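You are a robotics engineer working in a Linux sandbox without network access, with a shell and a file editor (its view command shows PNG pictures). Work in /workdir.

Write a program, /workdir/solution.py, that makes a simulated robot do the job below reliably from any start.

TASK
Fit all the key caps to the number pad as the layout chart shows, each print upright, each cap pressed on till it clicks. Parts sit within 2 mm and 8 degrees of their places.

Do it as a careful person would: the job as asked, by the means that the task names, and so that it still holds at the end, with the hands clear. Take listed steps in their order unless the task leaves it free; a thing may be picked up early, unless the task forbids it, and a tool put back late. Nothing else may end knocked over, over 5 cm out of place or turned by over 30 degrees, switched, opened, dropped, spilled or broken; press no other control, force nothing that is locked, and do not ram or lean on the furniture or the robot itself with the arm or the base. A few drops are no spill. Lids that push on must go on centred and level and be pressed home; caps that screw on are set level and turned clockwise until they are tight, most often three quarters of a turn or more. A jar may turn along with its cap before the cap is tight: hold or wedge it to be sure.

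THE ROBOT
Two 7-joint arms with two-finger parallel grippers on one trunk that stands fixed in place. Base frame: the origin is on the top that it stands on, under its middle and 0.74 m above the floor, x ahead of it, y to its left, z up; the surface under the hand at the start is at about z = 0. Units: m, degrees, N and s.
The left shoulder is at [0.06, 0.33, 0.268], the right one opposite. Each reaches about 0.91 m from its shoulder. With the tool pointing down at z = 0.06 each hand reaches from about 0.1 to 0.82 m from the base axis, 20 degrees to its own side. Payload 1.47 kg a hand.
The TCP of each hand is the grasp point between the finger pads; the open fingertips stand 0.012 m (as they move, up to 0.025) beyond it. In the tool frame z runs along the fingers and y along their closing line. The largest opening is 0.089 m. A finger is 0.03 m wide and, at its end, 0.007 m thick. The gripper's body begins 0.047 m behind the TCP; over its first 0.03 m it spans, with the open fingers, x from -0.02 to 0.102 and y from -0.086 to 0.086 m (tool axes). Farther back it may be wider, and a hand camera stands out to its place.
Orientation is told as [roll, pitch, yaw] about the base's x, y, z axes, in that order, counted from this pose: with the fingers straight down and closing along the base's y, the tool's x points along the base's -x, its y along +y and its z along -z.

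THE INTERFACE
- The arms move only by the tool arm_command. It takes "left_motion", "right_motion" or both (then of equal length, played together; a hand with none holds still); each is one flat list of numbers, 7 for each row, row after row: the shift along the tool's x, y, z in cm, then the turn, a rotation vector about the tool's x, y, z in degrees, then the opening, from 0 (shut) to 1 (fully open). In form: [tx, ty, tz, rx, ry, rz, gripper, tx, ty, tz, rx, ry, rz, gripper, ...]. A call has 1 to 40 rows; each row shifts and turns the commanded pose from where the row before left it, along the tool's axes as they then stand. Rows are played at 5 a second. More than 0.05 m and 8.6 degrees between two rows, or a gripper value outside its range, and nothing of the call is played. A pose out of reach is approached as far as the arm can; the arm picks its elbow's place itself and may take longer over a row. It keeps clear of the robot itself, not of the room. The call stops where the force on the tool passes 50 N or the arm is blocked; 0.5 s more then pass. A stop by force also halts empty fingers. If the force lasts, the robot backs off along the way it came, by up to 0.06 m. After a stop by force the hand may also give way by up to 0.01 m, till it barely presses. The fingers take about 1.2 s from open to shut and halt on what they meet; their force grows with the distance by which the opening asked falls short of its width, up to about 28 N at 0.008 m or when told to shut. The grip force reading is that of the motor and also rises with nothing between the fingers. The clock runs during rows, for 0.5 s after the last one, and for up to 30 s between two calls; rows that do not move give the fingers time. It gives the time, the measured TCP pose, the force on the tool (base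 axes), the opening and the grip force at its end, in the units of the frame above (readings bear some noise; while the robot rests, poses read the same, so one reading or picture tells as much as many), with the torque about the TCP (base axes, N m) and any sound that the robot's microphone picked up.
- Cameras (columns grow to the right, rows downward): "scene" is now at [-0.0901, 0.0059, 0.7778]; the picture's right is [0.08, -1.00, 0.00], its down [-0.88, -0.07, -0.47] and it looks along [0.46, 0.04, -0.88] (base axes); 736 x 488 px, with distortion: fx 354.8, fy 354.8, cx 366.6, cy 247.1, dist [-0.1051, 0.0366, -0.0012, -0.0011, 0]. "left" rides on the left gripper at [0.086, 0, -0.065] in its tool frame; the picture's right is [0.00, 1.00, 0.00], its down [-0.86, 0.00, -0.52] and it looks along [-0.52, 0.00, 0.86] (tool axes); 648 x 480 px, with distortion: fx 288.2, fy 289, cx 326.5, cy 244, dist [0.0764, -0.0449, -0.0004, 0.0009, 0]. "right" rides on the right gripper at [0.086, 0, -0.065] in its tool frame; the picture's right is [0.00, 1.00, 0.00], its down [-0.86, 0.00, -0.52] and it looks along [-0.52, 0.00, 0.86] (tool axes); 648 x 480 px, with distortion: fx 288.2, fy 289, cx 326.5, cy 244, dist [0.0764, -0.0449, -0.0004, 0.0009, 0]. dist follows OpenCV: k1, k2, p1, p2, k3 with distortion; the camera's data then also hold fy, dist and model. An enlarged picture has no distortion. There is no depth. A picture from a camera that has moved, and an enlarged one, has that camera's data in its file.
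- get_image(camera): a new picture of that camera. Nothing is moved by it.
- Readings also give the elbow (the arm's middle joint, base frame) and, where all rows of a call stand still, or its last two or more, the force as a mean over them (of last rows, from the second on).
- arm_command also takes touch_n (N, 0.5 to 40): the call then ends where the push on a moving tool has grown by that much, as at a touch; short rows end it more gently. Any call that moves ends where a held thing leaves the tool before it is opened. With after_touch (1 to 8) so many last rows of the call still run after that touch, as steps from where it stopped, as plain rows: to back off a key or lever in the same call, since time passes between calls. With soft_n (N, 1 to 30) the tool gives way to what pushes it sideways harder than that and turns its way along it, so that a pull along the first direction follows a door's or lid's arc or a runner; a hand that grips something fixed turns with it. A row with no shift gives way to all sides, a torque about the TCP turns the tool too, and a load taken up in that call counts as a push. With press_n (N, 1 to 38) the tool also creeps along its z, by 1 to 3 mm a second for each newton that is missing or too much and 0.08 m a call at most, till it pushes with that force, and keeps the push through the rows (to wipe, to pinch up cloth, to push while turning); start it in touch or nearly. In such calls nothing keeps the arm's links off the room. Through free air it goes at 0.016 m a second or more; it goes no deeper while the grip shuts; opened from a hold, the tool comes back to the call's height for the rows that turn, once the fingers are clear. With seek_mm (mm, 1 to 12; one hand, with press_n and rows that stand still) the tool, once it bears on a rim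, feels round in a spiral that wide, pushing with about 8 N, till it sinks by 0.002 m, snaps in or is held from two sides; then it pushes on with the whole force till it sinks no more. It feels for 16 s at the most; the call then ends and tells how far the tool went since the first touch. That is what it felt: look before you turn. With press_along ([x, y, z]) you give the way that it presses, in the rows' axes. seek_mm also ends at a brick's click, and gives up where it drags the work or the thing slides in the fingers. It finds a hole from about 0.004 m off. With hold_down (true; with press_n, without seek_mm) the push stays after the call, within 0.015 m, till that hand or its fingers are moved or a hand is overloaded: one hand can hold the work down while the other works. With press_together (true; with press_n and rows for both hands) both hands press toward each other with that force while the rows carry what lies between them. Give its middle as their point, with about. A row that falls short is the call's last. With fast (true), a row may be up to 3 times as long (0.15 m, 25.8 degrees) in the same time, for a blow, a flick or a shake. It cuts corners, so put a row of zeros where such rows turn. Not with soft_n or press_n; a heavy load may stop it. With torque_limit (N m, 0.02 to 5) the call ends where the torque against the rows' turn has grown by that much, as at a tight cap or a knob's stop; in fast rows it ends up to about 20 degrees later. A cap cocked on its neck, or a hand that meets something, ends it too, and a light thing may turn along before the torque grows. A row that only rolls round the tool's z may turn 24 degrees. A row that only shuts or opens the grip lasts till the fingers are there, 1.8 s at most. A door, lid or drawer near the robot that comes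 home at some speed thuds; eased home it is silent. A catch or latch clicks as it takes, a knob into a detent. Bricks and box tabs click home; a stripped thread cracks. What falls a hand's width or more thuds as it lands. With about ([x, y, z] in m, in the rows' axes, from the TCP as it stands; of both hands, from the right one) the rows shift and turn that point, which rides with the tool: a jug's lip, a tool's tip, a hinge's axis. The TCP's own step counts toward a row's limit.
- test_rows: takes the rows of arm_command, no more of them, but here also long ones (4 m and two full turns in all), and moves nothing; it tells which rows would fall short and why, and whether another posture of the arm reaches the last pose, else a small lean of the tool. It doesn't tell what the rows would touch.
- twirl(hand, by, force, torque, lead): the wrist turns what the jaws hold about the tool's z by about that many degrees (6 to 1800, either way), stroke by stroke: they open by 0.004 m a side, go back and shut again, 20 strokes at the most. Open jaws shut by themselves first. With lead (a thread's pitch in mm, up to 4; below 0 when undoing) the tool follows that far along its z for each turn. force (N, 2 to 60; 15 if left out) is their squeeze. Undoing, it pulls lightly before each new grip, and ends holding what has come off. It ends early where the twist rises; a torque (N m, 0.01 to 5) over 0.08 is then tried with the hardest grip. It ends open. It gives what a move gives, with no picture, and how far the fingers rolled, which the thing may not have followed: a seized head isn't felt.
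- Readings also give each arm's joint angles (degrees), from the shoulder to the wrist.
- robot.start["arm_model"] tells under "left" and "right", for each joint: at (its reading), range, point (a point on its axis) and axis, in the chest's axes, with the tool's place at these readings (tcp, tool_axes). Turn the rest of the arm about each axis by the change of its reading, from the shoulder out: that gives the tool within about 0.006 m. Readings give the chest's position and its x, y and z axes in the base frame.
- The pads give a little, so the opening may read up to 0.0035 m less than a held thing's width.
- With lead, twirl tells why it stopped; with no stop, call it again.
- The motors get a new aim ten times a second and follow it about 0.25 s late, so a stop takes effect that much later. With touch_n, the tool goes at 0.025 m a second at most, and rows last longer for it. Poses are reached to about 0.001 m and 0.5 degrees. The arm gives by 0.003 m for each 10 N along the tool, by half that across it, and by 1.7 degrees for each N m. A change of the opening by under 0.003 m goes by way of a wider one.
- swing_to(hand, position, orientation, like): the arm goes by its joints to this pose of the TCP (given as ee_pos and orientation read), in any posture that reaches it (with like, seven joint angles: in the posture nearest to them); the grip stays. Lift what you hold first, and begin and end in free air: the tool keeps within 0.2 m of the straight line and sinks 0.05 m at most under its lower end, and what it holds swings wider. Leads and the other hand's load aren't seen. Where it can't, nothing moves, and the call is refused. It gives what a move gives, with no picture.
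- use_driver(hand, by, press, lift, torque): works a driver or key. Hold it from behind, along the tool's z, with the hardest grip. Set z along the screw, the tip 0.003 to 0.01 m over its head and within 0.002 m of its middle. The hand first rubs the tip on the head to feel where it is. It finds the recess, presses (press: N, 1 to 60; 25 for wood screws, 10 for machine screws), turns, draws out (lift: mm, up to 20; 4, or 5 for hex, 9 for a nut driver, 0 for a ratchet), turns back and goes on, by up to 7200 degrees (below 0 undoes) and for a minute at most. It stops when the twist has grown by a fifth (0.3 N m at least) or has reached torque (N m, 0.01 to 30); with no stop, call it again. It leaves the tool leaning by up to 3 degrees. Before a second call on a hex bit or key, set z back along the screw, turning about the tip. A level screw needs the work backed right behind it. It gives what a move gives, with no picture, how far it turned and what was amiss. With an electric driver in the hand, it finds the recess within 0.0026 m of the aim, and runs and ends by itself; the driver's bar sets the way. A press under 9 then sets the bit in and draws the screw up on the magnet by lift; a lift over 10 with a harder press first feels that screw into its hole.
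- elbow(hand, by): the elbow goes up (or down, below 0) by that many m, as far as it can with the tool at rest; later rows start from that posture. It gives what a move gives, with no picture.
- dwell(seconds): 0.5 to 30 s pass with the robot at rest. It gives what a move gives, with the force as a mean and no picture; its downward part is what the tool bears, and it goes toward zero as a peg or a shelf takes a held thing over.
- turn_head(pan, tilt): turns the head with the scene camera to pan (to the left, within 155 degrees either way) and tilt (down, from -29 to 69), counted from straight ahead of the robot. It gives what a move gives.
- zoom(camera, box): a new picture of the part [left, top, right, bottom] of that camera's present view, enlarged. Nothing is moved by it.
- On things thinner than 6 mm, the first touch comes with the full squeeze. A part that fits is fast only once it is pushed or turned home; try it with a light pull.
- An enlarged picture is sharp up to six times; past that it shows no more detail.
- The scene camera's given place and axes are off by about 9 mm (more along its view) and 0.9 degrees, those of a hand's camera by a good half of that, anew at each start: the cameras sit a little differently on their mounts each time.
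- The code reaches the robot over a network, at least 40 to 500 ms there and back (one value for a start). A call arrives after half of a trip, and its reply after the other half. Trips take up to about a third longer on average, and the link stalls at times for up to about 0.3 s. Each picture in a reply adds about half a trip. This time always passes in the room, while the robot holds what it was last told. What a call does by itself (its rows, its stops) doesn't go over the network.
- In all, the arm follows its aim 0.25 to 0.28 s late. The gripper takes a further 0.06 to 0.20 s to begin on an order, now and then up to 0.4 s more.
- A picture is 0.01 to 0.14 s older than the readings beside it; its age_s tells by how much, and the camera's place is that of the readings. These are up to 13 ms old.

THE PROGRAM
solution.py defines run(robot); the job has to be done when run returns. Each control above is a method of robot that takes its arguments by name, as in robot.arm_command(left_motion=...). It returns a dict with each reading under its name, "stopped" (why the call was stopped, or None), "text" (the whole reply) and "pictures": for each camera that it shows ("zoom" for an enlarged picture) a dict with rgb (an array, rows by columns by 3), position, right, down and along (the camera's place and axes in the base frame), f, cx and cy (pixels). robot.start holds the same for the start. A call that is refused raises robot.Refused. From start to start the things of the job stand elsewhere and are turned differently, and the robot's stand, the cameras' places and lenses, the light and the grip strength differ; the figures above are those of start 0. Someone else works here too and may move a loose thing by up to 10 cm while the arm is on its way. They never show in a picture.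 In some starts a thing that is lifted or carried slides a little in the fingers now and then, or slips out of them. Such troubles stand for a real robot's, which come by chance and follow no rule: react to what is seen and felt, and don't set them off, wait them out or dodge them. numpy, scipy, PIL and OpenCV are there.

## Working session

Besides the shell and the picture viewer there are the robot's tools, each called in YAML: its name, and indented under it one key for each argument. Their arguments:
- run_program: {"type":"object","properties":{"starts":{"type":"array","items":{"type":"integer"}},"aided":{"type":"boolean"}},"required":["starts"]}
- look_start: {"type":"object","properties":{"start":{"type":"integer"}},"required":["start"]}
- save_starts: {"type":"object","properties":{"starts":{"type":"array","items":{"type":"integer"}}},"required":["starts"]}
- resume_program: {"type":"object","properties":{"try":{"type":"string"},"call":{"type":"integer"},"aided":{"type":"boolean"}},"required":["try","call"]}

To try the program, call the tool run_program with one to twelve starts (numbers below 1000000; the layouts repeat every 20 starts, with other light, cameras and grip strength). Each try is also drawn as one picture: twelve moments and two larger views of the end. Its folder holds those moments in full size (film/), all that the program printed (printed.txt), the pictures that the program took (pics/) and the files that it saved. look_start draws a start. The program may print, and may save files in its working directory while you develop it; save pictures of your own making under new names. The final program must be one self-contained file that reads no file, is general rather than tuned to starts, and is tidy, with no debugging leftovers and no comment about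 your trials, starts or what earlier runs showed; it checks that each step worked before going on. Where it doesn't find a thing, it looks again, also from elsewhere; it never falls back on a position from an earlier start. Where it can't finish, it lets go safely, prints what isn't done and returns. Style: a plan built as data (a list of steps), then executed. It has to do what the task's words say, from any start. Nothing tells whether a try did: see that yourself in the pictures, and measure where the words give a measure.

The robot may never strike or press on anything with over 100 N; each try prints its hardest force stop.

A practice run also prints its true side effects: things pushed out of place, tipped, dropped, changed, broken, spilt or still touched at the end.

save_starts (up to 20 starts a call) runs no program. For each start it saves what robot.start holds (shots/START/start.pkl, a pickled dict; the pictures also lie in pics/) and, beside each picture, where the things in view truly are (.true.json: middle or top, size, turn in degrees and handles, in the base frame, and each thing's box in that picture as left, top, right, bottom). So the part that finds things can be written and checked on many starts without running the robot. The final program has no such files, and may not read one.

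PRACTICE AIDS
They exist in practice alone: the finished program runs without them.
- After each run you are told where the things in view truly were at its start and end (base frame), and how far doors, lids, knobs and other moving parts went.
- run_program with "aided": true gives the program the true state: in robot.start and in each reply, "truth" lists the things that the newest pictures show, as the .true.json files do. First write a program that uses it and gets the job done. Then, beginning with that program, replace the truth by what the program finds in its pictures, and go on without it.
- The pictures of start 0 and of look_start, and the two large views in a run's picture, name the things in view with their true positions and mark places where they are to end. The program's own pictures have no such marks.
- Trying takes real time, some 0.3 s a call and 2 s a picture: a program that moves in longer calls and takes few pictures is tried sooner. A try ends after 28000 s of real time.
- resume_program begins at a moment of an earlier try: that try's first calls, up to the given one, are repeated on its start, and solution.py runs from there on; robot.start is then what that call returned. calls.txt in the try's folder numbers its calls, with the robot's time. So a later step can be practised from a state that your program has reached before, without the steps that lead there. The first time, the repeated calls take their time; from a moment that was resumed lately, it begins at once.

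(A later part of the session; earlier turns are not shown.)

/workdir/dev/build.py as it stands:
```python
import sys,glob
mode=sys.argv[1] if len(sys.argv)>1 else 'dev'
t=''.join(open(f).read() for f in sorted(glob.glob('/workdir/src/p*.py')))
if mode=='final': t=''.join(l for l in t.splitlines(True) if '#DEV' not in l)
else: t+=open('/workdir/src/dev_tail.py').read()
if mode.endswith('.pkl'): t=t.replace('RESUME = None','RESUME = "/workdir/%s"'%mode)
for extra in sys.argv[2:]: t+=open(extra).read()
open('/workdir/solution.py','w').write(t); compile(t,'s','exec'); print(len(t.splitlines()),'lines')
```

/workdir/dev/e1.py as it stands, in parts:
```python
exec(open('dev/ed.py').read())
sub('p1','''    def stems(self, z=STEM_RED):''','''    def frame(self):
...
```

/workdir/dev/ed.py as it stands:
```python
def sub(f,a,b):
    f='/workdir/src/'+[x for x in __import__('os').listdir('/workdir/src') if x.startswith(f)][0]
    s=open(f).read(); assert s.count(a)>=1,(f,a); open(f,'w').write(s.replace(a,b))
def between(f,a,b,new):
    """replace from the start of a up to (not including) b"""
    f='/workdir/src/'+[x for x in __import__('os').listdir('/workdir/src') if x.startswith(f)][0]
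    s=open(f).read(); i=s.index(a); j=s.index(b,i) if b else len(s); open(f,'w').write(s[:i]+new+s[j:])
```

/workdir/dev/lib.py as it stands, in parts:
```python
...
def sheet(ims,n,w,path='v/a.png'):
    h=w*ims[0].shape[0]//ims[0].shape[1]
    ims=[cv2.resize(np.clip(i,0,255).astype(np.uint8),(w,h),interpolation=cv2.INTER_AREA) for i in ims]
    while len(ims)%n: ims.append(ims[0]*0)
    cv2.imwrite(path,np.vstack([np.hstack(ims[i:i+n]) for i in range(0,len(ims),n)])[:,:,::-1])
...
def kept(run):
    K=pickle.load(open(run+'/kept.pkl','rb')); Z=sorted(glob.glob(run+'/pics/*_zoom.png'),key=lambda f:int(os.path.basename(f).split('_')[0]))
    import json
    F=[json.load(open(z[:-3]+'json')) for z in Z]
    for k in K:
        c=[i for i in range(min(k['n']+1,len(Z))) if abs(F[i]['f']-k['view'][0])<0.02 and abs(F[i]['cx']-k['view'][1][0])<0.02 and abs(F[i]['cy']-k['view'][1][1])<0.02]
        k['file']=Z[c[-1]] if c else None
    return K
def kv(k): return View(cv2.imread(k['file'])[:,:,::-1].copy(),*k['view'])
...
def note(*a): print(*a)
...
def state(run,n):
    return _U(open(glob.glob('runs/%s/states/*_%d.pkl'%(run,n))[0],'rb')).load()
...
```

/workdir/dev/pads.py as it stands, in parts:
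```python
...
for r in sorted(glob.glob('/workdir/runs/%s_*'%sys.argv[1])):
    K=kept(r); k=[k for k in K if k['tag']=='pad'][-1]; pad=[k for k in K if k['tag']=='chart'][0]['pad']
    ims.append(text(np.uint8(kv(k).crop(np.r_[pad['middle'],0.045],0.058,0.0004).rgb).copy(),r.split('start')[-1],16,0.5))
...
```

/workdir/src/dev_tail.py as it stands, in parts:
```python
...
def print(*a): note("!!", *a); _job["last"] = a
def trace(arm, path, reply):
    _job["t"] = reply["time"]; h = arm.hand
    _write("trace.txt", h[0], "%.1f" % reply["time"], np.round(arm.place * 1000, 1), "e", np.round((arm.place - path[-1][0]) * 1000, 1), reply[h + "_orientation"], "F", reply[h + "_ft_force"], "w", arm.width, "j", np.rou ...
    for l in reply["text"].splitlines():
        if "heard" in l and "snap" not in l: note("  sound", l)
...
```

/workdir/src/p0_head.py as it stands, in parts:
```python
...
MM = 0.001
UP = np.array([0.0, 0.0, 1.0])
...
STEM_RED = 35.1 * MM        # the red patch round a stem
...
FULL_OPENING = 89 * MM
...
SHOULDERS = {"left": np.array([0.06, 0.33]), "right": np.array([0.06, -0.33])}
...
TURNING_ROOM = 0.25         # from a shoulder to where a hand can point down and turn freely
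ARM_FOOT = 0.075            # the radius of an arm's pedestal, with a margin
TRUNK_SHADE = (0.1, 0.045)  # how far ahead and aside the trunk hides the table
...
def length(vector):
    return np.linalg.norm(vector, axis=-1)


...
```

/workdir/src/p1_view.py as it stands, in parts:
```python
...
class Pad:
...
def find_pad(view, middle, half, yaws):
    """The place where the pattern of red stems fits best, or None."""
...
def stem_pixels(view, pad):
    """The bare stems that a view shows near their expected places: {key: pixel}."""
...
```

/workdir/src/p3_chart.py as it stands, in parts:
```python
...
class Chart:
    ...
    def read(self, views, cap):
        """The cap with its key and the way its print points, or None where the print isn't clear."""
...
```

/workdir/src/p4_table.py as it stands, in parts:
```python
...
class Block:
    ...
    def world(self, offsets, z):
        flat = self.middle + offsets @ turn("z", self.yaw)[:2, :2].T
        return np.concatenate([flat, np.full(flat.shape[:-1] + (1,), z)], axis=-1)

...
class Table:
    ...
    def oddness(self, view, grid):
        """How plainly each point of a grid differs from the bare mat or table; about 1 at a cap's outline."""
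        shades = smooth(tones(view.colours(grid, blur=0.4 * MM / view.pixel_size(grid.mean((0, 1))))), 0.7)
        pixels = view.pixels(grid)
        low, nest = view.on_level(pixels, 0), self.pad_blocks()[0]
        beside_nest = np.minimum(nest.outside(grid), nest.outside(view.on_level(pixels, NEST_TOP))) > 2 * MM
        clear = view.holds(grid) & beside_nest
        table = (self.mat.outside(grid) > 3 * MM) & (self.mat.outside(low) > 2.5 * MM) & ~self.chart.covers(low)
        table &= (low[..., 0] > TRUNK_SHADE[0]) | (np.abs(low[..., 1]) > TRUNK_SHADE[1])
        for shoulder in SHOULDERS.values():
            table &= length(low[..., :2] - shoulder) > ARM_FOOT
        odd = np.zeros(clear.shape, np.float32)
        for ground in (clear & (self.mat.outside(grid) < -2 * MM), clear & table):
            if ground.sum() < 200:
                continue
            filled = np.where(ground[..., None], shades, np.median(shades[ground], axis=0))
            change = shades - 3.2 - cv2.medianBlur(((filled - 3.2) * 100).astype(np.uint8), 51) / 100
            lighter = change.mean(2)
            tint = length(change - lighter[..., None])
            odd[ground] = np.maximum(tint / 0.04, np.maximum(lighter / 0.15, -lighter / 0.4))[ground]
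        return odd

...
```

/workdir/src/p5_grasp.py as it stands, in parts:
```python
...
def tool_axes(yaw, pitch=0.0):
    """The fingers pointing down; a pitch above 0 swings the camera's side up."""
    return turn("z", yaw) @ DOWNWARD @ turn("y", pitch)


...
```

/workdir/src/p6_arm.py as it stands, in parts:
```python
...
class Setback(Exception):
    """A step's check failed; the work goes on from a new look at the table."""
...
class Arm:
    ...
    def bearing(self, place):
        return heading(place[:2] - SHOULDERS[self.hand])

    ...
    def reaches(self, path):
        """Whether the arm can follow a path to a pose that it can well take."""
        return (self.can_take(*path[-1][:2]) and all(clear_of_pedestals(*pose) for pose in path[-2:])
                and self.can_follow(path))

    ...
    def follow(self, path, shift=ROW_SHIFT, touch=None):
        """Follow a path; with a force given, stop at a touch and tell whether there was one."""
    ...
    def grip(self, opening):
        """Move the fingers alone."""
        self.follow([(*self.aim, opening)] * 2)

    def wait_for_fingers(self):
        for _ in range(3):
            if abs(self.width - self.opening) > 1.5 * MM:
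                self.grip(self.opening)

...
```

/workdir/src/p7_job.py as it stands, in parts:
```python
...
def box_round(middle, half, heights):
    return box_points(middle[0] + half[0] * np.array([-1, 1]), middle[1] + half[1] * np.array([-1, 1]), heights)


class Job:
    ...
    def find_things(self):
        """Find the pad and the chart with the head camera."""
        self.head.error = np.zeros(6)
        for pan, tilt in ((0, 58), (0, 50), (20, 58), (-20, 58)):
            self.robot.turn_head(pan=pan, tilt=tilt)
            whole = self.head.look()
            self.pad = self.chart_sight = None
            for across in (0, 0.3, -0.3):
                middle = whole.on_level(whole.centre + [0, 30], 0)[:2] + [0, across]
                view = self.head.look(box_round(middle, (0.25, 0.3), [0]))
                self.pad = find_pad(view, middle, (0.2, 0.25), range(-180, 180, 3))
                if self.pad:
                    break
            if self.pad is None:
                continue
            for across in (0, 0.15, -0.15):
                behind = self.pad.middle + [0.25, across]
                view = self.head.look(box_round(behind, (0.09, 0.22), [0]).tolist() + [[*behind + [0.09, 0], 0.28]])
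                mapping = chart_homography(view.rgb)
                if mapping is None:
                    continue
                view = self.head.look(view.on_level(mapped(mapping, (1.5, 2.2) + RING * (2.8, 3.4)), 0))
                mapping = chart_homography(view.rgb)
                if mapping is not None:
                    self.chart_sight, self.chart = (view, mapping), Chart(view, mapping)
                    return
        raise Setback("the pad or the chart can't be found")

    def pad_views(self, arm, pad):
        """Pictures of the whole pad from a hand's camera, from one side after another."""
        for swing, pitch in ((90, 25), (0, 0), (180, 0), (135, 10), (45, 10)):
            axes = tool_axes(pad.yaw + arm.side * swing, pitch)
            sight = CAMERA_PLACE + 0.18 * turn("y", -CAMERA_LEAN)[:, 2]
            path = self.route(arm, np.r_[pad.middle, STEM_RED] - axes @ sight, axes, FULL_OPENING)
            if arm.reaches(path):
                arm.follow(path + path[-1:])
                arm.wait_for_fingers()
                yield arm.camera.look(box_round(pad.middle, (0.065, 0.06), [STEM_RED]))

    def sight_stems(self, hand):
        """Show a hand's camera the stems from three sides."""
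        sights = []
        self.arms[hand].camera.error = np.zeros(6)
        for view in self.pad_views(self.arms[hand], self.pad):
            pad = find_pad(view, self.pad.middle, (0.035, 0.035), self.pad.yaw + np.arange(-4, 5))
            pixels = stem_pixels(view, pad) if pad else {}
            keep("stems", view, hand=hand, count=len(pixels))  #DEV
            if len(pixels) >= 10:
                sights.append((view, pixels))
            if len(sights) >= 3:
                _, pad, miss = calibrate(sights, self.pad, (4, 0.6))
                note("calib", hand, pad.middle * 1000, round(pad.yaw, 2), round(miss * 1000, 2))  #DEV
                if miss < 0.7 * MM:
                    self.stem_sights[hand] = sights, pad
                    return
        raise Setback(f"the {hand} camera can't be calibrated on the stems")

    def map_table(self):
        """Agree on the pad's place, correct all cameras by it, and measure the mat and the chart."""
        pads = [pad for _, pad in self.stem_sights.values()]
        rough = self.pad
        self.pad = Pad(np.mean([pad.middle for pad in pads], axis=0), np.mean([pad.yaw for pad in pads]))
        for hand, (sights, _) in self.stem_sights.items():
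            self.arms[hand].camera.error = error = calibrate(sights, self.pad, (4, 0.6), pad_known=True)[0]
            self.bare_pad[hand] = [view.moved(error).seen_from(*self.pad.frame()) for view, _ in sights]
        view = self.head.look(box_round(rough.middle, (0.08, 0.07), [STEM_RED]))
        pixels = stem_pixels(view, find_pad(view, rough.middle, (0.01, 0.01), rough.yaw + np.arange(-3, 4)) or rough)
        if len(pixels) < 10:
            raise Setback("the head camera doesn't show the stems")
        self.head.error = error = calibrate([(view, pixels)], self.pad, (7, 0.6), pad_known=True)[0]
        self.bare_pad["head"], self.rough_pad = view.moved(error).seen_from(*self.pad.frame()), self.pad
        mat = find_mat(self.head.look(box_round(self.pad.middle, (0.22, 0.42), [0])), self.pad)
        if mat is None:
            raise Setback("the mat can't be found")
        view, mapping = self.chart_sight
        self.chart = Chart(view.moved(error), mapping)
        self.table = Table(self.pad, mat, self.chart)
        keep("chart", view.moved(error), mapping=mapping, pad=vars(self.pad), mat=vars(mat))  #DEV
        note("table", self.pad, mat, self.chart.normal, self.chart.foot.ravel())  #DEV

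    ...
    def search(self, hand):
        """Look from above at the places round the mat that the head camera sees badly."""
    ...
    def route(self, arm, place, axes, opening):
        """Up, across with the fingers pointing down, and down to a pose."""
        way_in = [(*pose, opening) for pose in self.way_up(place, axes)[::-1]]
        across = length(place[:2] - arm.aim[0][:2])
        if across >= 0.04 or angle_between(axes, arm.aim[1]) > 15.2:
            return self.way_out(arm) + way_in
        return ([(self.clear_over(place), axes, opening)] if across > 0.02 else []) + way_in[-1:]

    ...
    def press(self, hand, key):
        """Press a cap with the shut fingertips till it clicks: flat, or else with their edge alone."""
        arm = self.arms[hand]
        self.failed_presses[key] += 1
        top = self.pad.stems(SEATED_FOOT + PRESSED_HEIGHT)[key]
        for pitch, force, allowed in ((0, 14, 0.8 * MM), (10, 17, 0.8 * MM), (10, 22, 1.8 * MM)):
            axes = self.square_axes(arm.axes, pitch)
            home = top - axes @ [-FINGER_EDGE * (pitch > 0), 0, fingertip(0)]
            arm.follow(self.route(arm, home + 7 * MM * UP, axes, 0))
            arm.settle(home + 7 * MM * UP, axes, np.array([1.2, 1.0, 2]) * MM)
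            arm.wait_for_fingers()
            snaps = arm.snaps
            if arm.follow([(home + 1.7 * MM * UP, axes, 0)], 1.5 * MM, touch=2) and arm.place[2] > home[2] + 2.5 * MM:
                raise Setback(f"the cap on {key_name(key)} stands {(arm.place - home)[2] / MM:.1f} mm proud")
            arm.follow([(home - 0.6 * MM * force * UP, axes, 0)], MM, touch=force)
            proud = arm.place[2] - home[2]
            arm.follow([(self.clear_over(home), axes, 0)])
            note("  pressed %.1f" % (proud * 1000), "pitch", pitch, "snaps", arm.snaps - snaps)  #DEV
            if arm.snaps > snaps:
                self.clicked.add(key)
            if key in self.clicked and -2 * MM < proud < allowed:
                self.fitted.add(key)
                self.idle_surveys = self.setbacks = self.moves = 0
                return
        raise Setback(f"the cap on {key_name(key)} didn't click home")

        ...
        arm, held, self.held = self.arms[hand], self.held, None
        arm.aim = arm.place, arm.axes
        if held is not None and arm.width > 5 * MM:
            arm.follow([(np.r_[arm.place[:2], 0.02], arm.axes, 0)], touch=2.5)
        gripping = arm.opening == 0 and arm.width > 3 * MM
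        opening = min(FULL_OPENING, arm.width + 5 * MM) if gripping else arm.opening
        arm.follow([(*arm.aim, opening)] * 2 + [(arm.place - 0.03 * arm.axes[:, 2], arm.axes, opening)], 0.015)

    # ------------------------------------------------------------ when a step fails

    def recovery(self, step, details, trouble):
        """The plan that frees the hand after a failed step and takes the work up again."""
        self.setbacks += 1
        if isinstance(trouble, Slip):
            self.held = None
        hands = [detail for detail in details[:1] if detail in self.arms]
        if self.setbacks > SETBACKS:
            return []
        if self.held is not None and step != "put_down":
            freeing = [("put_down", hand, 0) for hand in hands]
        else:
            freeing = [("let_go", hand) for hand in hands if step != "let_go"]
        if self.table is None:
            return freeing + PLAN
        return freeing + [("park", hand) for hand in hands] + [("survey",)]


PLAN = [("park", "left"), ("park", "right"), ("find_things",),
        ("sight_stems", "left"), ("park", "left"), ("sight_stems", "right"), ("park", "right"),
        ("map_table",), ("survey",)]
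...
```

View /workdir/v/a.png

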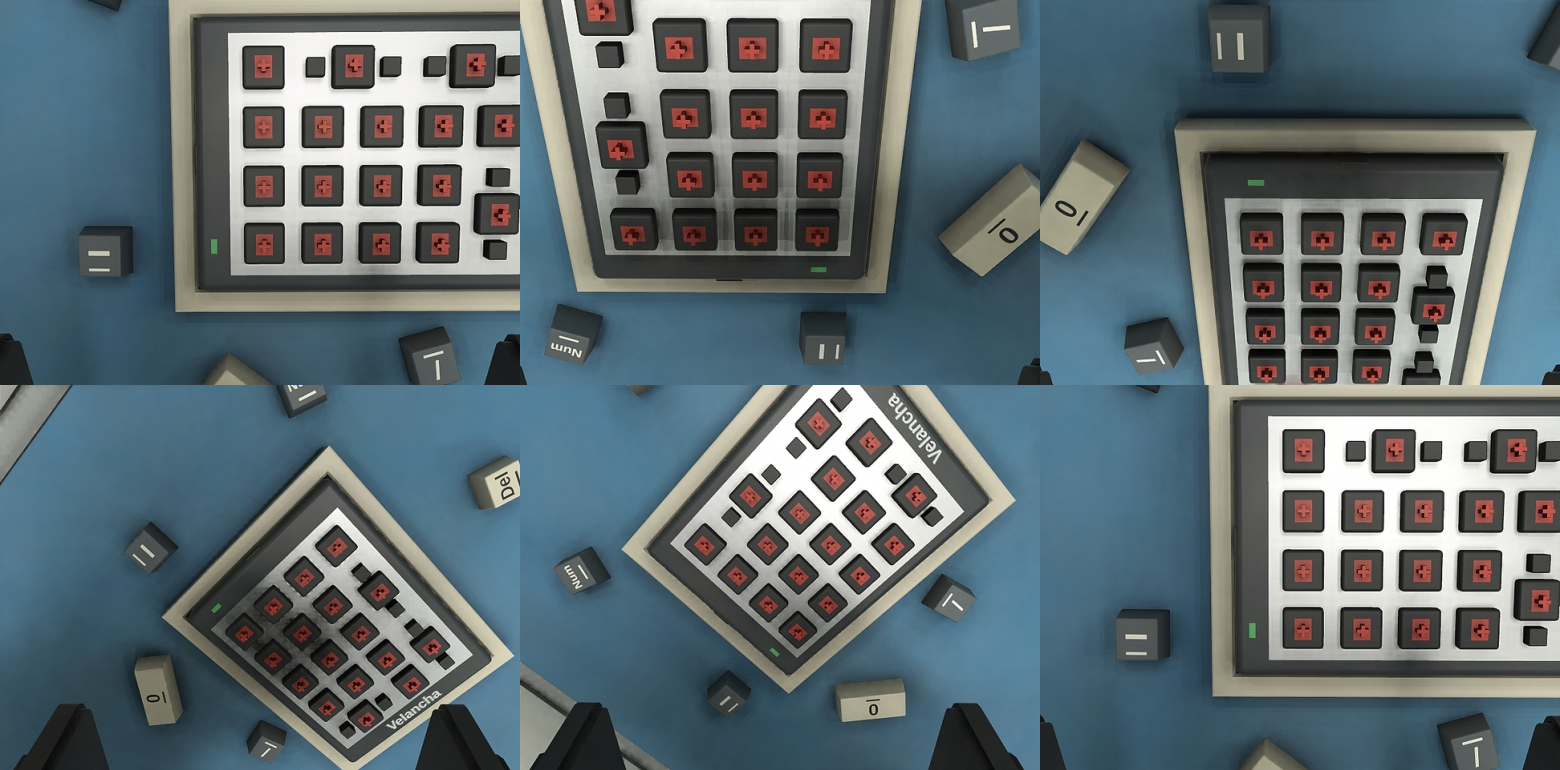

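```bash
cd /workdir; grep -B9 -A1 -m1 "Step put_down: the cap slipped" runs/023_start403/trace.txt | cut -c1-190; echo; grep -E "#(2[7-9][0-9]|3[0-9][0-9]|4[0-9][0-9]|5[0-9][0-9]) " runs/023_start403/log.txt | grep -E "inspect|!!|put down|grasp" | cut -c1-120 | tail -42; echo; grep -B6 -A3 -m1 "Step carry: the right arm" runs/023_start410/trace.txt | cut -c1-250; grep -A8 -m1 "no free place" runs/023_start410/trace.txt | cut -c1-200; grep -B8 -m1 "no free place" runs/023_start410/log.txt | cut -c1-200
```

```text
  grasp cost 12.9 yaw -145 pitch -10 [-6.   -0.   26.71] 25 60 key None
r 864.0 [217.8 -84.7  74.8] e [1.2 0.3 0. ] [-0.1, -9.8, -145.2] F [-0.3, 0.0, 0.1] w 0.0245 j [ 68 -11 -13 156   1  44  19]  
r 865.9 [211.6 -88.7  43.8] e [-0.7 -0.7 -1.4] [-0.1, -9.9, -145.2] F [0.0, 0.1, -0.7] w 0.0245 j [ 69  -6 -13 158   4  37  18]  
r 866.9 [212.4 -89.1  45.3] e [ 0.1 -1.1  0.1] [-0.1, -9.9, -145.2] F [-0.5, -0.4, -0.2] w 0.0245 j [ 68  -7 -13 158   3  38  18]  
r 868.6 [212.4 -89.1  45.5] e [ 0.  -0.4  0.2] [0.2, -10.1, -145.6] F [0.8, -0.5, 0.1] w 0.0177 j [ 68  -7 -13 158   3  38  18]  
r 869.7 [217.7 -82.8  85.6] e [1.1 2.2 2.8] [0.1, -10.1, -145.7] F [-1.3, 0.1, -0.9] w 0.0177 j [ 67 -13 -12 155   1  47  20]  
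states/put_down_618.pkl
r 873.1 [ 360.7 -213.   105.4] e [-0.8  0.   0.4] [0.0, -0.2, 141.3] F [0.1, 0.4, -0.3] w 0.0114 j [ 39 -17 -18 156  -8  41  66]  
r 876.4 [ 345.2 -200.    53.5] e [-0.3  0.1 -2.5] [0.1, 60.0, 141.3] F [0.2, 1.2, 0.7] w 0.0002 j [ 30  10  29 156 -76  68 164]  
!! Step put_down: the cap slipped out of the fingers.
r 878.1 [ 323.7 -184.1   68.8] e [-1.3 -0.4  0.3] [0.2, 59.9, 141.5] F [0.0, 0.3, 0.2] w 0.0002 j [ 32   6  33 156 -69  69 161]  

 382 #274 inspect right [447.28 -63.65  19.94] tilt 0 score 0.68 again 1
 386 #277 !! Step inspect: no cap lies at x = 0.447, y = -0.064 now.
 386 #277 inspect right [ 233.82 -163.54   19.95] tilt 0 score 0.89 again 0
 389 #281   grasp cost -8.8 yaw -37 pitch 0 [ 0.    0.   27.69] 25 None key 11
 400 #287 !! Step carry: the cap slipped out of the fingers.
 406 #299 inspect right [ 187.42 -102.06   19.95] tilt 0 score 0.93 again 0
 418 #303   grasp cost 1.1 yaw -146 pitch 0 [ 9.    0.   25.31] 25 0 key 13
 436 #315   put down [ 361.33 -180.33   14.  ] yaw -184 pitch 0 [-0.4  -2.26  0.15]
 439 #316 inspect right [ 361.33 -180.33   21.  ] tilt 0 score 0.97 again 0
 441 #320   grasp cost -8.8 yaw -183 pitch 0 [ 0.    0.   27.68] 25 None key 13
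 469 #339 inspect right [ 473.24 -217.62   19.94] tilt 0 score 1.00 again 0
 471 #343   grasp cost -8.8 yaw -221 pitch 0 [ 0.    0.   27.69] 25 None key 8
 503 #364 inspect right [ 285.35 -278.49   19.95] tilt 0 score 0.82 again 0
 506 #368   grasp cost -8.8 yaw -206 pitch 0 [ 0.    0.   27.67] 25 None key 6
 538 #389 inspect right [216.85 220.44  19.93] tilt 0 score 0.90 again 0
 542 #393   grasp cost -8.8 yaw -186 pitch 0 [ 0.    0.   27.69] 25 None key 3
 553 #400 !! Step carry: the cap slipped out of the fingers.
 560 #412 inspect left [240.41 215.12  22.02] tilt 97 score 0.93 again 0
 575 #419   grasp cost 4.3 yaw 86 pitch -20 [-6.    0.   27.73] 25 60 key None
 598 #431   put down [359.23 179.27  14.  ] yaw -267 pitch 60 [0.14 0.39 0.19]
 601 #432 inspect left [359.23 179.27  21.  ] tilt 17 score 0.86 again 0
 606 #437   grasp cost -8.8 yaw -267 pitch 0 [ 0.    0.   27.69] 25 None key 3
 613 #441 !! Step pick: the fingers shut to 0 mm, not on the cap's 18 mm.
 619 #453 inspect right [411.82 155.61  19.94] tilt 0 score 0.99 again 1
 632 #457   grasp cost -8.8 yaw 21 pitch 0 [ 0.    0.   27.67] 25 None key 3
 660 #476 inspect right [180.92 207.39  19.94] tilt 0 score 0.65 again 0
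 669 #481   grasp cost -8.8 yaw 24 pitch 0 [ 0.    0.   27.71] 25 None key 0
 681 #488 !! Step carry: the cap slipped out of the fingers.
 688 #500 inspect left [274.61 159.18  19.94] tilt 0 score 0.86 again 0
 698 #504   grasp cost -8.8 yaw -269 pitch 0 [ 0.    0.   27.69] 25 None key 0
 711 #511 !! Step carry: the cap slipped out of the fingers.
 717 #523 inspect left [284.1  144.52  19.95] tilt 0 score 0.90 again 0
 728 #527   grasp cost -8.8 yaw -163 pitch 0 [ 0.    0.   27.68] 25 None key 0
 769 #549 inspect right [ 289.93 -365.59   19.94] tilt 0 score 0.85 again 0
 772 #553   grasp cost -8.8 yaw -111 pitch 0 [ 0.    0.   27.68] 25 None key 4
 803 #574 inspect right [236.57 272.6   19.94] tilt 0 score 0.78 again 0
 811 #579   grasp cost -8.8 yaw 2 pitch 0 [ 0.    0.   27.71] 25 None key 9

r 516.0 [191.3 209.5  78.5] e [ 0.7 -0.6  0.8] [0.0, 0.2, -44.4] F [-0.1, 0.2, -0.9] w 0.0248 j [ 93  28 -19 107  12  47 -68]  
r 518.0 [190.1 209.8  47.4] e [-0.5 -0.3 -0.3] [0.0, 0.2, -44.4] F [0.4, 0.2, -0.4] w 0.0248 j [ 92  31 -17 108  13  43 -68]  
r 519.8 [190.2 209.6  47.6] e [-0.1 -0.3  0.1] [0.0, 0.2, -44.4] F [0.0, 0.2, -0.1] w 0.0152 j [ 92  31 -17 108  13  43 -68]  
r 521.2 [190.3 211.2  85.4] e [-0.3  1.1 -0.3] [0.3, -0.2, -44.4] F [-0.5, 0.3, -0.3] w 0.0152 j [ 93  27 -18 107  11  48 -66]  
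states/carry_316.pkl
r 522.3 [190.2 211.1  91.8] e [-192.7  232.5  -13.2] [0.3, -0.2, -44.4] F [0.8, -0.5, -0.3] w 0.0152 j [ 93  27 -18 106  10  48 -66]  ['right hand out of reach, approached as far as the arm can: row 1 (row 1: the arm would mee']
!! Step carry: the right arm stopped: out of reach.
states/put_down_317.pkl
  test right hand would fall short: row 1 (row 1: the arm would meet the other arm; short by 0.013 m and 0.0 degrees; another posture of the arm reaches the 
  test right hand would fall short: row 1 (row 1: the arm would meet the other arm; short by 0.013 m and 0.0 degrees; another posture of the arm reaches the 
!! Step put_down: there is no free place for the cap.
r 548.9 [190.9 210.3  47.6] e [ 0.7 -0.8 27.6] [0.1, -0.3, -44.5] F [0.7, 0.0, 0.3] w 0.0152 j [ 92  31 -18 107  13  43 -68] stopped in row 2 (right hand): the force on the tool changed by as much as 
r 551.2 [190.2 210.8  78.4] e [-0.6  0.4  0.8] [0.2, -0.2, -44.4] F [-0.3, 0.4, -0.5] w 0.0198 j [ 93  28 -18 107  11  47 -66]  
  test right hand would fall short: row 1 (row 1: the arm would meet the other arm; short by 0.01 m and 0.0 degrees; another posture of the arm reaches the l
r 554.2 [244.3 161.3 239.4] e [-0.1  0.1 -0.6] [0.0, 0.0, -44.5] F [0.1, -0.1, -1.0] w 0.0198 j [ 87  11 -19 103   4  67 -69]  
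r 557.4 [ 331.  -439.5  299.9] e [ 1.   0.5 -0.1] [0.0, -0.1, -119.8] F [0.1, 0.0, 1.3] w 0.0198 j [ 38 -53 -39 135 -30  91 -48]  
states/survey_383.pkl
pad watch [0. 0.] 0.0 0.98
survey 12 fitted; doubts [] loose [1.18 0.93 0.87 0.86 0.78 0.38 0.24 0.19]
 522 #370   test right hand would fall short: row 1 (row 1: the arm would meet the other arm; short by 0.013 m and 0.0 degrees; another posture of the arm reaches the 
 522 #371   test right hand would fall short: row 1 (row 1: the arm would meet the other arm; short by 0.013 m and 0.0 degrees; another posture of the arm reaches the 
 522 #372   test right hand would fall short: row 1 (row 1: the arm would meet the other arm; short by 0.013 m and 0.0 degrees; another posture of the arm reaches the 
 522 #373   test right hand would fall short: row 1 (row 1: the arm would meet the other arm; short by 0.013 m and 0.0 degrees; another posture of the arm reaches the 
 522 #374   test right hand would fall short: row 1 (row 1: the arm would meet the other arm; short by 0.013 m and 0.0 degrees; another posture of the arm reaches the 
 522 #375   test right hand would fall short: row 1 (row 1: the arm would meet the other arm; short by 0.013 m and 0.0 degrees; another posture of the arm reaches the 
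 522 #376   test right hand would fall short: row 1 (row 1: the arm would meet the other arm; short by 0.013 m and 0.0 degrees; another posture of the arm reaches the 
 522 #377   test right hand would fall short: row 1 (row 1: the arm would meet the other arm; short by 0.013 m and 0.0 degrees; another posture of the arm reaches the 
 522 #377 !! Step put_down: there is no free place for the cap.
```

View /workdir/runs/023_start403/film.png

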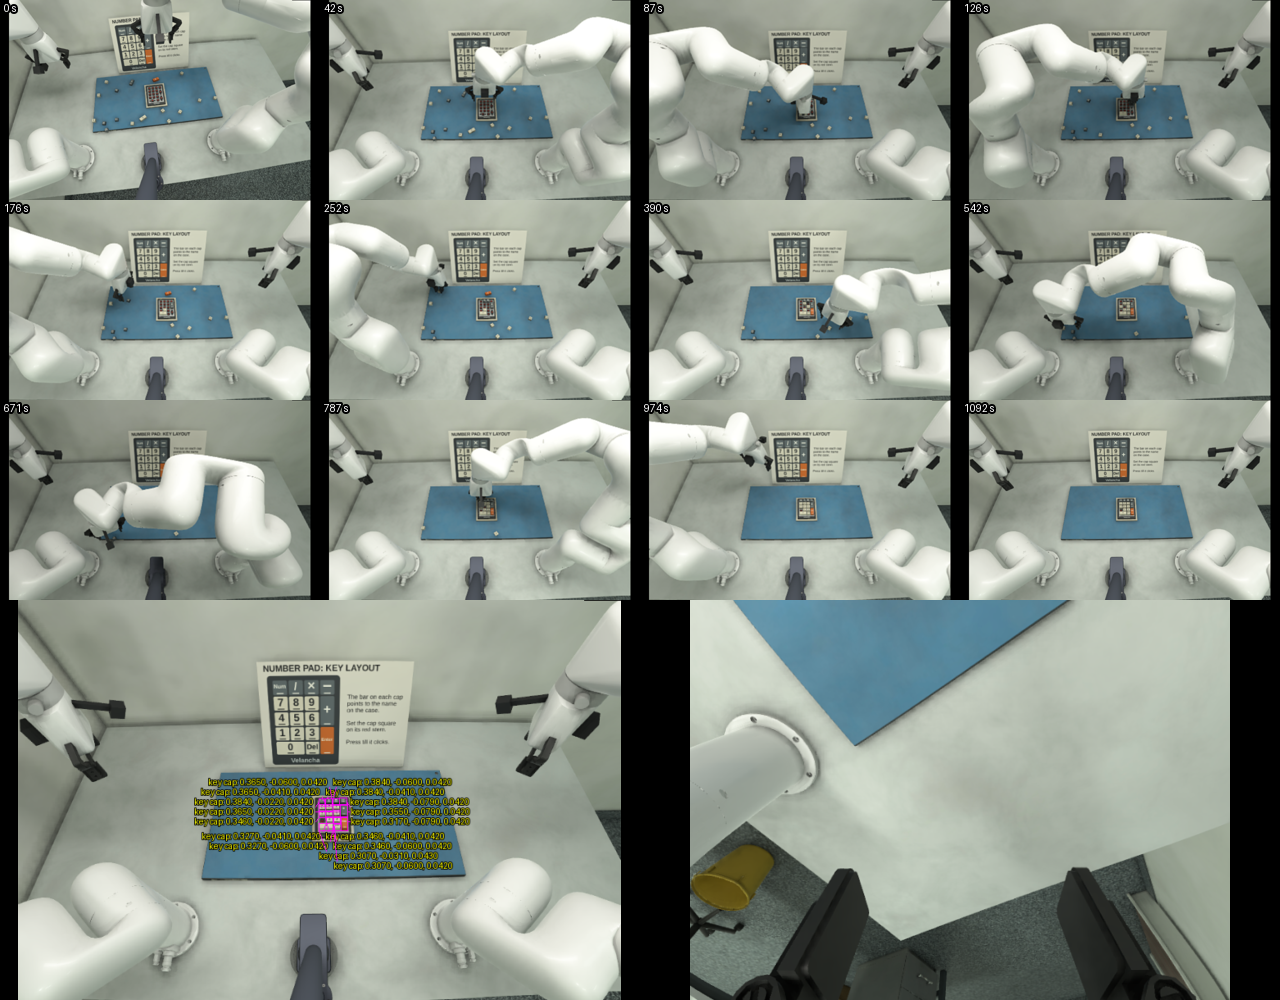

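```bash
cd /workdir; grep -A22 -m1 "Step put_down: the cap slipped" runs/023_start403/trace.txt | cut -c1-160 | grep -E "^r" ; grep -B4 -A3 -m1 "thud, thud" runs/023_start403/trace.txt | cut -c1-200; python - <<'E'
exec(open('dev/lib.py').read())
K=kept('runs/023_start403')
S=[k for k in K if 850<k['t']<960 and k['tag'] in('look','spot')]; print([(k['tag'],k['t']) for k in S])
ims=[kv(k).rgb for k in S]+[kv(k).rgb for k in K if 880<k['t']<890 and k['tag']=='scan'][:6]
sheet(ims,4,400)
E
ls runs/023_start403/film; ls runs/023_start403/pics | grep -v zoom | head
```

```text
r 878.1 [ 323.7 -184.1   68.8] e [-1.3 -0.4  0.3] [0.2, 59.9, 141.5] F [0.0, 0.3, 0.2] w 0.0002 j [ 32   6  33 156 -69  69 161]  
r 881.7 [ 324.1 -186.   241. ] e [-0.1 -2.1  1. ] [-0.2, 0.0, 141.5] F [0.2, 0.3, -0.3] w 0.0002 j [ 42 -35 -12 146  -7  69  74]  
r 885.2 [ 330.  -440.4  300. ] e [ 0.  -0.4  0. ] [-0.2, -0.1, -120.1] F [-0.1, -0.2, 0.5] w 0.0002 j [ 38 -54 -39 135 -30  91 -48]  
  test right hand would fall short: row 17, 18, 19, 20, 21 (row 17: the arm would meet the robot's body; short by 0.015 m and 3.0 degrees; no clear posture r
  test right hand would fall short: row 19, 20, 21, 22 (row 19: the arm would meet the robot's body; short by 0.009 m and 1.0 degrees; no clear posture reach
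  test right hand would fall short: row 19, 20, 21 (row 19: the arm would meet the robot's body; short by 0.004 m and 0.0 degrees; no clear posture reaches t
  test right hand would fall short: row 18, 19, 20 (row 18: the arm would meet the robot's body; short by 0.019 m and 4.0 degrees; no clear posture reaches t
r 936.1 [ 43.   38.6 104.9] e [-1.2 -0.8 -0.1] [0.1, -15.0, -179.7] F [-0.6, 0.4, 0.2] w 0.0892 j [ 59  -7  27 146  26  44  66]  ['heard: thud, thud, thud']
  sound heard: thud, thud, thud
!! Step inspect: no cap lies at x = 0.004, y = 0.039 now.
r 938.6 [ 45.2  39.3 240.6] e [1.7 0.4 0.6] [-0.1, 0.0, -179.7] F [-0.2, 0.7, 1.7] w 0.0892 j [ 60 -23  29 134  12  66  82]  
[('look', 854.9), ('look', 859.1), ('spot', 873.1), ('look', 936.1)]
00_0s.png
01_42s.png
02_87s.png
03_126s.png
04_176s.png
05_252s.png
06_390s.png
07_542s.png
08_671s.png
09_787s.png
10_974s.png
11_1092s.png
000_left.json
000_left.png
000_right.json
000_right.png
000_scene.json
000_scene.png
```

View /workdir/v/a.png

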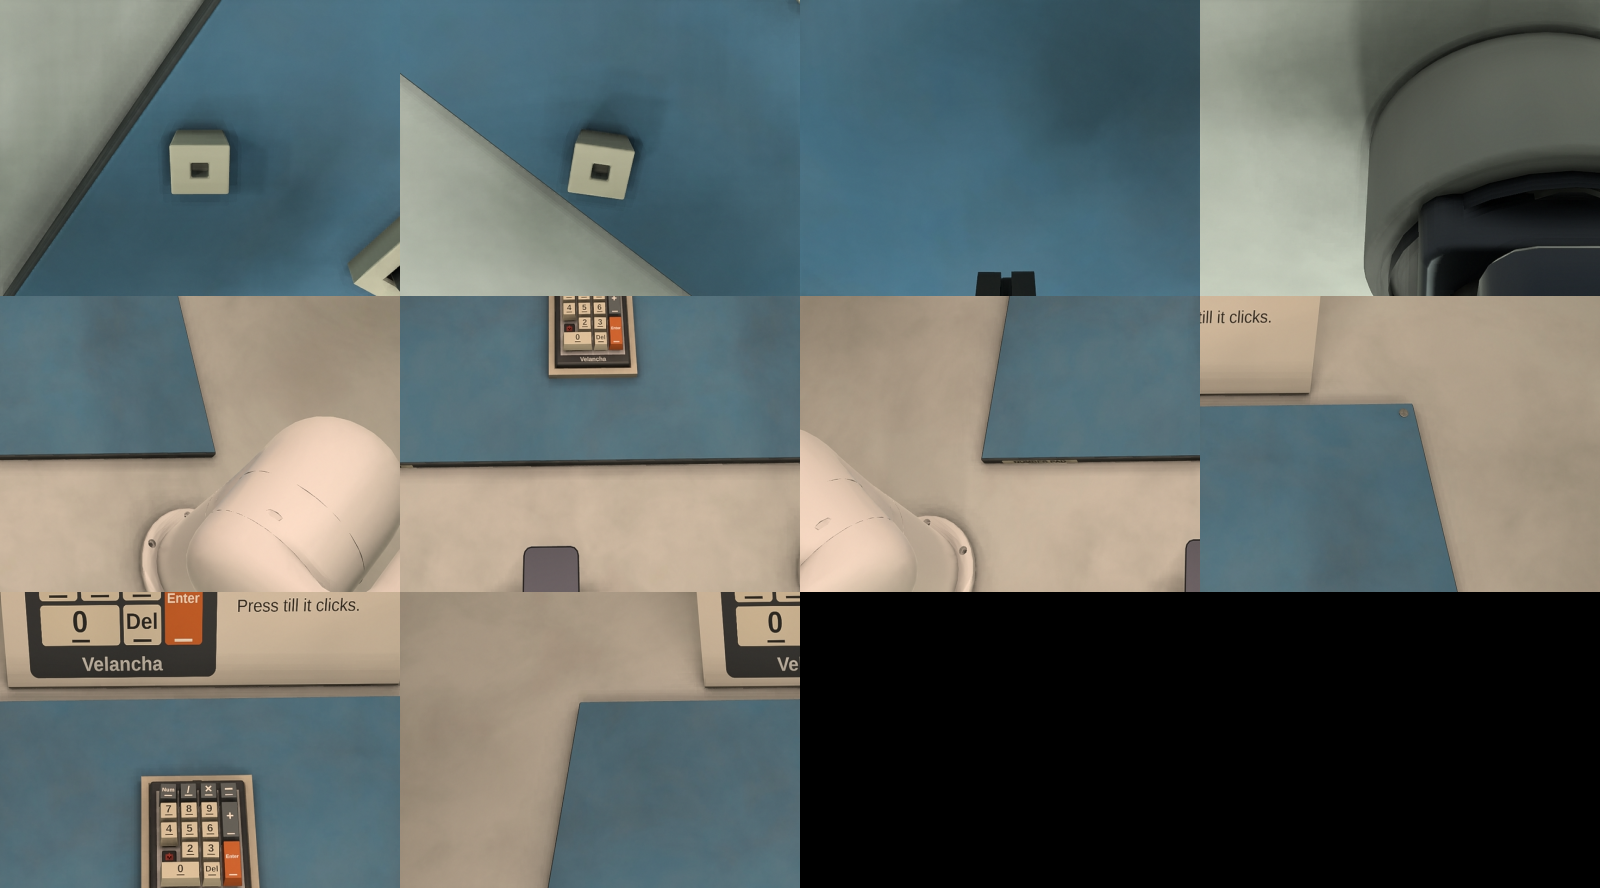

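```bash
cd /workdir; python - <<'E'
import re,glob,collections
import numpy as np
rows=[]
for r in sorted(glob.glob('runs/023_*'))+sorted(glob.glob('runs/01[78]_*')):
    L=[l for l in open(r+'/trace.txt').read().splitlines() if not l.startswith('states')]
    key=None
    for i,l in enumerate(L):
        m=re.search(r'on stem.* key (\d+) ',l)
        if m: key=int(m.group(1)); first=True
        m=re.search(r'pressed (-?[\d.]+) pitch 0 .*snaps 1',l)
        if m:
            g=lambda s:np.array(re.search(r'\[(.*?)\]',s).group(1).split(),float)
            e=lambda s:np.array(re.search(r' e \[(.*?)\]',s).group(1).split(),float)
            row=re.search(r'row (\d+)',L[i-2]); 
            rows.append((r[-3:],key,float(m.group(1)),int(row.group(1)) if row else 0,g(L[i-3])[2],'stopped' in L[i-3],e(L[i-2])[:2],L[i-2][0],'snap' in L[i-2]))
P=[x for x in rows if x[2]>0.8]
for x in P: print(x)
print(len(rows)); print(sorted(collections.Counter(x[3] for x in rows if x[2]<0.8).items()))
for k in range(17): print(k,np.mean([x[3] for x in rows if x[1]==k and x[2]<.8]).round(1),end='; ')
E
```

```text
('403', 15, 1.2, 11, np.float64(75.7), False, array([1. , 0.2]), 'l', True)
('405', 15, 1.3, 7, np.float64(73.7), True, array([0.3, 0.1]), 'r', False)
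('406', 16, 1.2, 7, np.float64(73.6), True, array([-0.3, -0.6]), 'l', False)
('406', 15, 1.4, 9, np.float64(74.4), False, array([ 1.2, -0.2]), 'l', True)
('407', 2, 1.3, 9, np.float64(75.5), False, array([ 0.8, -0.7]), 'l', True)
('408', 8, 1.3, 9, np.float64(75.2), False, array([ 1. , -0.3]), 'l', True)
('408', 4, 1.1, 8, np.float64(74.0), True, array([0.7, 0.4]), 'l', True)
('408', 11, 1.4, 6, np.float64(73.8), True, array([-0.9,  0.4]), 'l', True)
('409', 15, 1.4, 8, np.float64(73.8), True, array([-0.6,  0.1]), 'l', False)
('204', 4, 1.3, 8, np.float64(73.6), True, array([0.2, 0.7]), 'r', False)
('204', 15, 1.4, 10, np.float64(74.0), False, array([ 0.6, -0.7]), 'r', True)
('212', 10, 1.3, 7, np.float64(73.7), True, array([0.7, 1.4]), 'r', False)
('301', 14, 1.3, 8, np.float64(75.3), False, array([1.1, 1.7]), 'r', True)
('303', 3, 1.3, 6, np.float64(73.7), True, array([-1.1, -0.6]), 'r', False)
416
[(5, 1), (6, 7), (7, 28), (8, 83), (9, 111), (10, 106), (11, 60), (12, 6)]
0 9.6; 1 9.2; 2 9.8; 3 9.7; 4 9.2; 5 9.2; 6 8.9; 7 9.2; 8 9.3; 9 9.4; 10 9.3; 11 8.9; 12 9.5; 13 9.0; 14 8.5; 15 8.1; 16 9.3; 
```

```bash
cd /workdir; cat runs/023_*/log.txt runs/01[78]_*/log.txt | grep -A3 -E "seat miss.*snaps 1" | grep -E "pressed|seat miss" | cut -c1-100; grep -B5 -m1 -E "pressed 1.3 pitch 0" runs/023_start405/trace.txt | cut -c1-60,200-260;  grep -B5 -m1 -E "pressed 1.2 pitch 0" runs/023_start406/trace.txt | grep -n -o -E "heard.*"; grep -B5 -m1 -E "pressed 1.3 pitch 0" runs/023_start405/trace.txt | grep -n -o -E "heard.*"; grep -h "calib" runs/0{17,18,20,23}_*/log.txt | awk '{print $NF}' | sort -n | awk '{a[NR]=$1} END{print a[1],a[int(NR/4)],a[int(NR/2)],a[int(NR*.55)]}'
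```

```text
states/press_389.pkl
r 473.3 [307.2 -31.2  78.9] e [ 0.4 -0.1 -0.5] [0.2, 0.0, 90
r 474.9 [306.9 -30.9  73.7] e [ 0.1  0.2 -0.4] [0.1, -0.1, 9 asked; the commanded pose now l ['heard: snap']
r 476.9 [307.1 -31.   73.7] e [0.3 0.1 9.7] [0.1, 0.0, 90.0]ked; the commanded pose now l 
r 477.7 [306.3 -30.6 103.9] e [-0.5  0.5 -1.1] [-0.5, -0.1, 
  pressed 1.3 pitch 0 snaps 1
3:heard: snap']
3:heard: snap']
stems. 0.09 0.18 0.21
```

```bash
cd /workdir; python - <<'E'
exec(open('dev/ed.py').read())
sub('p7','''        for pitch, force, allowed in ((0, 14, 0.8 * MM), (10, 17, 0.8 * MM), (10, 22, 1.8 * MM)):''','''        for pitch, force in ((0, 20), (10, 20), (10, 25)):''')
sub('p7','-2 * MM < proud < allowed','-2 * MM < proud < 1.8 * MM')
sub('p7','(home + 1.7 * MM * UP, axes, 0)','(home + 3.2 * MM * UP, axes, 0)')
sub('p7','home - 0.6 * MM * force * UP','home - 0.55 * MM * force * UP')
# the pad, placed by a wide view first
sub('p7','''                self.pad = find_pad(view, middle, (0.2, 0.25), range(-180, 180, 3))
''','''                self.pad = self.rough_pad = find_pad(view, middle, (0.2, 0.25), range(-180, 180, 3))
''')
sub('p7','''    def pad_views(self, arm, pad):
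''','''    def pad_views(self, arm, pad, margin=0.0):
''')
sub('p7','box_round(pad.middle, (0.065, 0.06), [STEM_RED]))','box_round(pad.middle, np.add((0.065, 0.06), margin), [STEM_RED]))')
sub('p7','''    def sight_stems(self, hand):''','''    def locate_pad(self, hand):
        """Place the pad more closely than the head camera does, by a wide view from a hand."""
        self.arms[hand].camera.error, rough = np.zeros(6), self.rough_pad
        for view in self.pad_views(self.arms[hand], rough, 0.07):
            pad = find_pad(view, rough.middle, (0.07, 0.07), rough.yaw + np.arange(-6, 7))
            note("locate", rough, pad)  #DEV
            if pad and len(stem_pixels(view, pad)) >= 14:
                self.pad = pad
                return
        raise Setback(f"the {hand} camera doesn't show the pad")

    def sight_stems(self, hand):''')
sub('p7','''        rough = self.pad
        self.pad = Pad(''','''        rough = self.rough_pad
        self.pad = Pad(''')
sub('p7','''PLAN = [("park", "left"), ("park", "right"), ("find_things",),
''','''PLAN = [("park", "left"), ("park", "right"), ("find_things",), ("locate_pad", "left"),
''')
# after a slip
sub('p7','''    # ------------------------------------------------------------ when a step fails
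''','''    def empty(self, hand):
        """Open a hand wide, low over the mat: a cap that has slipped may still lie between the knuckles."""
        arm, mat = self.arms[hand], self.table.mat
        place = mat.world(mat.half * (0, 0.55 * arm.side), 0.08)
        twist = np.clip(arm.twist(*arm.aim), 90, 270)
        path = self.route(arm, place, tool_axes(arm.bearing(place) + arm.side * twist), arm.opening)
        if arm.reaches(path):
            arm.follow(path)
        arm.grip(FULL_OPENING)
        arm.wait_for_fingers()

    # ------------------------------------------------------------ when a step fails
''')
sub('p7','''            freeing = [("let_go", hand) for hand in hands if step != "let_go"]
''','''            freeing = [("let_go", hand) for hand in hands if step != "let_go"]
        if isinstance(trouble, Slip) and step != "empty":
            freeing += [("empty", hand) for hand in hands]
''')
sub('p4','''        for shoulder in SHOULDERS.values():
            table &= length(low[..., :2] - shoulder) > ARM_FOOT
''','''        for foot in (*SHOULDERS.values(), (0, 0)):
            table &= length(low[..., :2] - foot) > PEDESTAL
''')
sub('p6','ARM_FOOT','PEDESTAL')
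sub('p0','ARM_FOOT = 0.075            # the radius of an arm\'s pedestal, with a margin','PEDESTAL = 0.075            # the radius of the foot of an arm or the trunk, with a margin')
E
sed -i "s/K=kept(r); k=\[k for k in K if k\['tag'\]=='pad'\]\[-1\]/K=kept(r)\n    if not any(k['tag']=='pad' for k in K): continue\n    k=[k for k in K if k['tag']=='pad'][-1]/" dev/pads.py; cat dev/pads.py; python dev/build.py; python dev/names.py; python - <<'E'
exec(open('/workdir/dev/lib.py').read())
import os,json; os.chdir('/workdir')
# how far the head camera's first estimate lies from the truth
for r in sorted(glob.glob('runs/0[12][0378]_*')):
    try:
        j,_=state(r[5:],sorted(int(f.split('_')[-1][:-4]) for f in glob.glob(r+'/states/survey_*'))[0]); print(r[-3:],j.head.error.round(1),end='; ')
    except Exception as e: pass
E
```

```text
exec(open('/workdir/dev/lib.py').read())
ims=[]
for r in sorted(glob.glob('/workdir/runs/%s_*'%sys.argv[1])):
    K=kept(r)
    if not any(k['tag']=='pad' for k in K): continue
    k=[k for k in K if k['tag']=='pad'][-1]; pad=[k for k in K if k['tag']=='chart'][0]['pad']
    ims.append(text(np.uint8(kv(k).crop(np.r_[pad['middle'],0.045],0.058,0.0004).rgb).copy(),r.split('start')[-1],16,0.5))
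sheet(ims,4 if len(ims)<=8 else 5,290)
1917 lines
undefined set()
self attrs {'__dict__'}
unused {'__getattr__', 'persistent_load', 'persistent_id'}
204 [  0.1   1.9 -13.    0.6  -1.    0.2]; 207 [-0.9 -3.4 -6.9 -0.3 -0.7 -0.2]; 212 [-1.  -0.1 -5.6  0.5  1.2 -0.3]; 214 [  2.1  -1.6 -22.1  -0.1   0.1  -0.2]; 216 [-0.6 -0.6 -3.2 -0.1 -0.2 -0. ]; 226 [-4.7 -0.9  5.5 -0.  -0.1  0.2]; 233 [ 4.3 -3.5 -1.2  0.3  0.   0.2]; 239 [ 3.9 -2.2  5.6  0.5  0.3 -0.1]; 301 [ 3.4  2.3  0.9  0.2 -0.3  0.3]; 303 [-3.  -1.8 -4.4 -0.1  0.3 -0.8]; 305 [-3.9  7.8  3.3 -0.3 -0.2 -1.2]; 308 [ 7.7  9.6  0.7 -0.2  0.4  0. ]; 309 [ 4.4  1.9 -1.3 -0.2  1.   0. ]; 311 [  2.6  -4.4 -23.3  -0.5   0.9  -0.3]; 300 [ 4.5  2.2  1.3  0.2  0.3 -0.4]; 302 [-5.  -0.2 -9.   1.  -0.2 -0.6]; 310 [ 0.6 -3.5  6.7  0.7 -0.3 -0.2]; 315 [-0.1  5.  10.1  0.2  0.3 -0.4]; 317 [ -2.1   8.  -11.2  -0.6  -0.    0. ]; 318 [ -5.4  12.  -18.    0.6  -0.2  -0.1]; 401 [  4.4   5.6 -13.2   0.5  -0.2   0.6]; 402 [-4.   0.7 10.3 -0.2 -0.3  0. ]; 403 [14.9  1.7 10.7  0.3 -0.1  0.4]; 404 [12.  -0.7  6.5 -0.1  0.3  0.2]; 405 [ 8.1  3.7 -4.1  0.7 -0.1  0.5]; 406 [ -5.6   6.4 -12.3  -0.1  -0.1   0.8]; 407 [-5.1 10.1 -5.  -0.3 -0.1 -0.3]; 408 [-0.1  3.8 -2.7  1.1  0.3 -0. ]; 409 [-2.3 -4.  -7.2 -0.3 -0.3  0.1]; 410 [-10.4   0.7   6.5   0.8  -0.6   0.7]; 411 [ 1.6 -3.  -2.3 -0.2 -0.2  0.5]; 
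```

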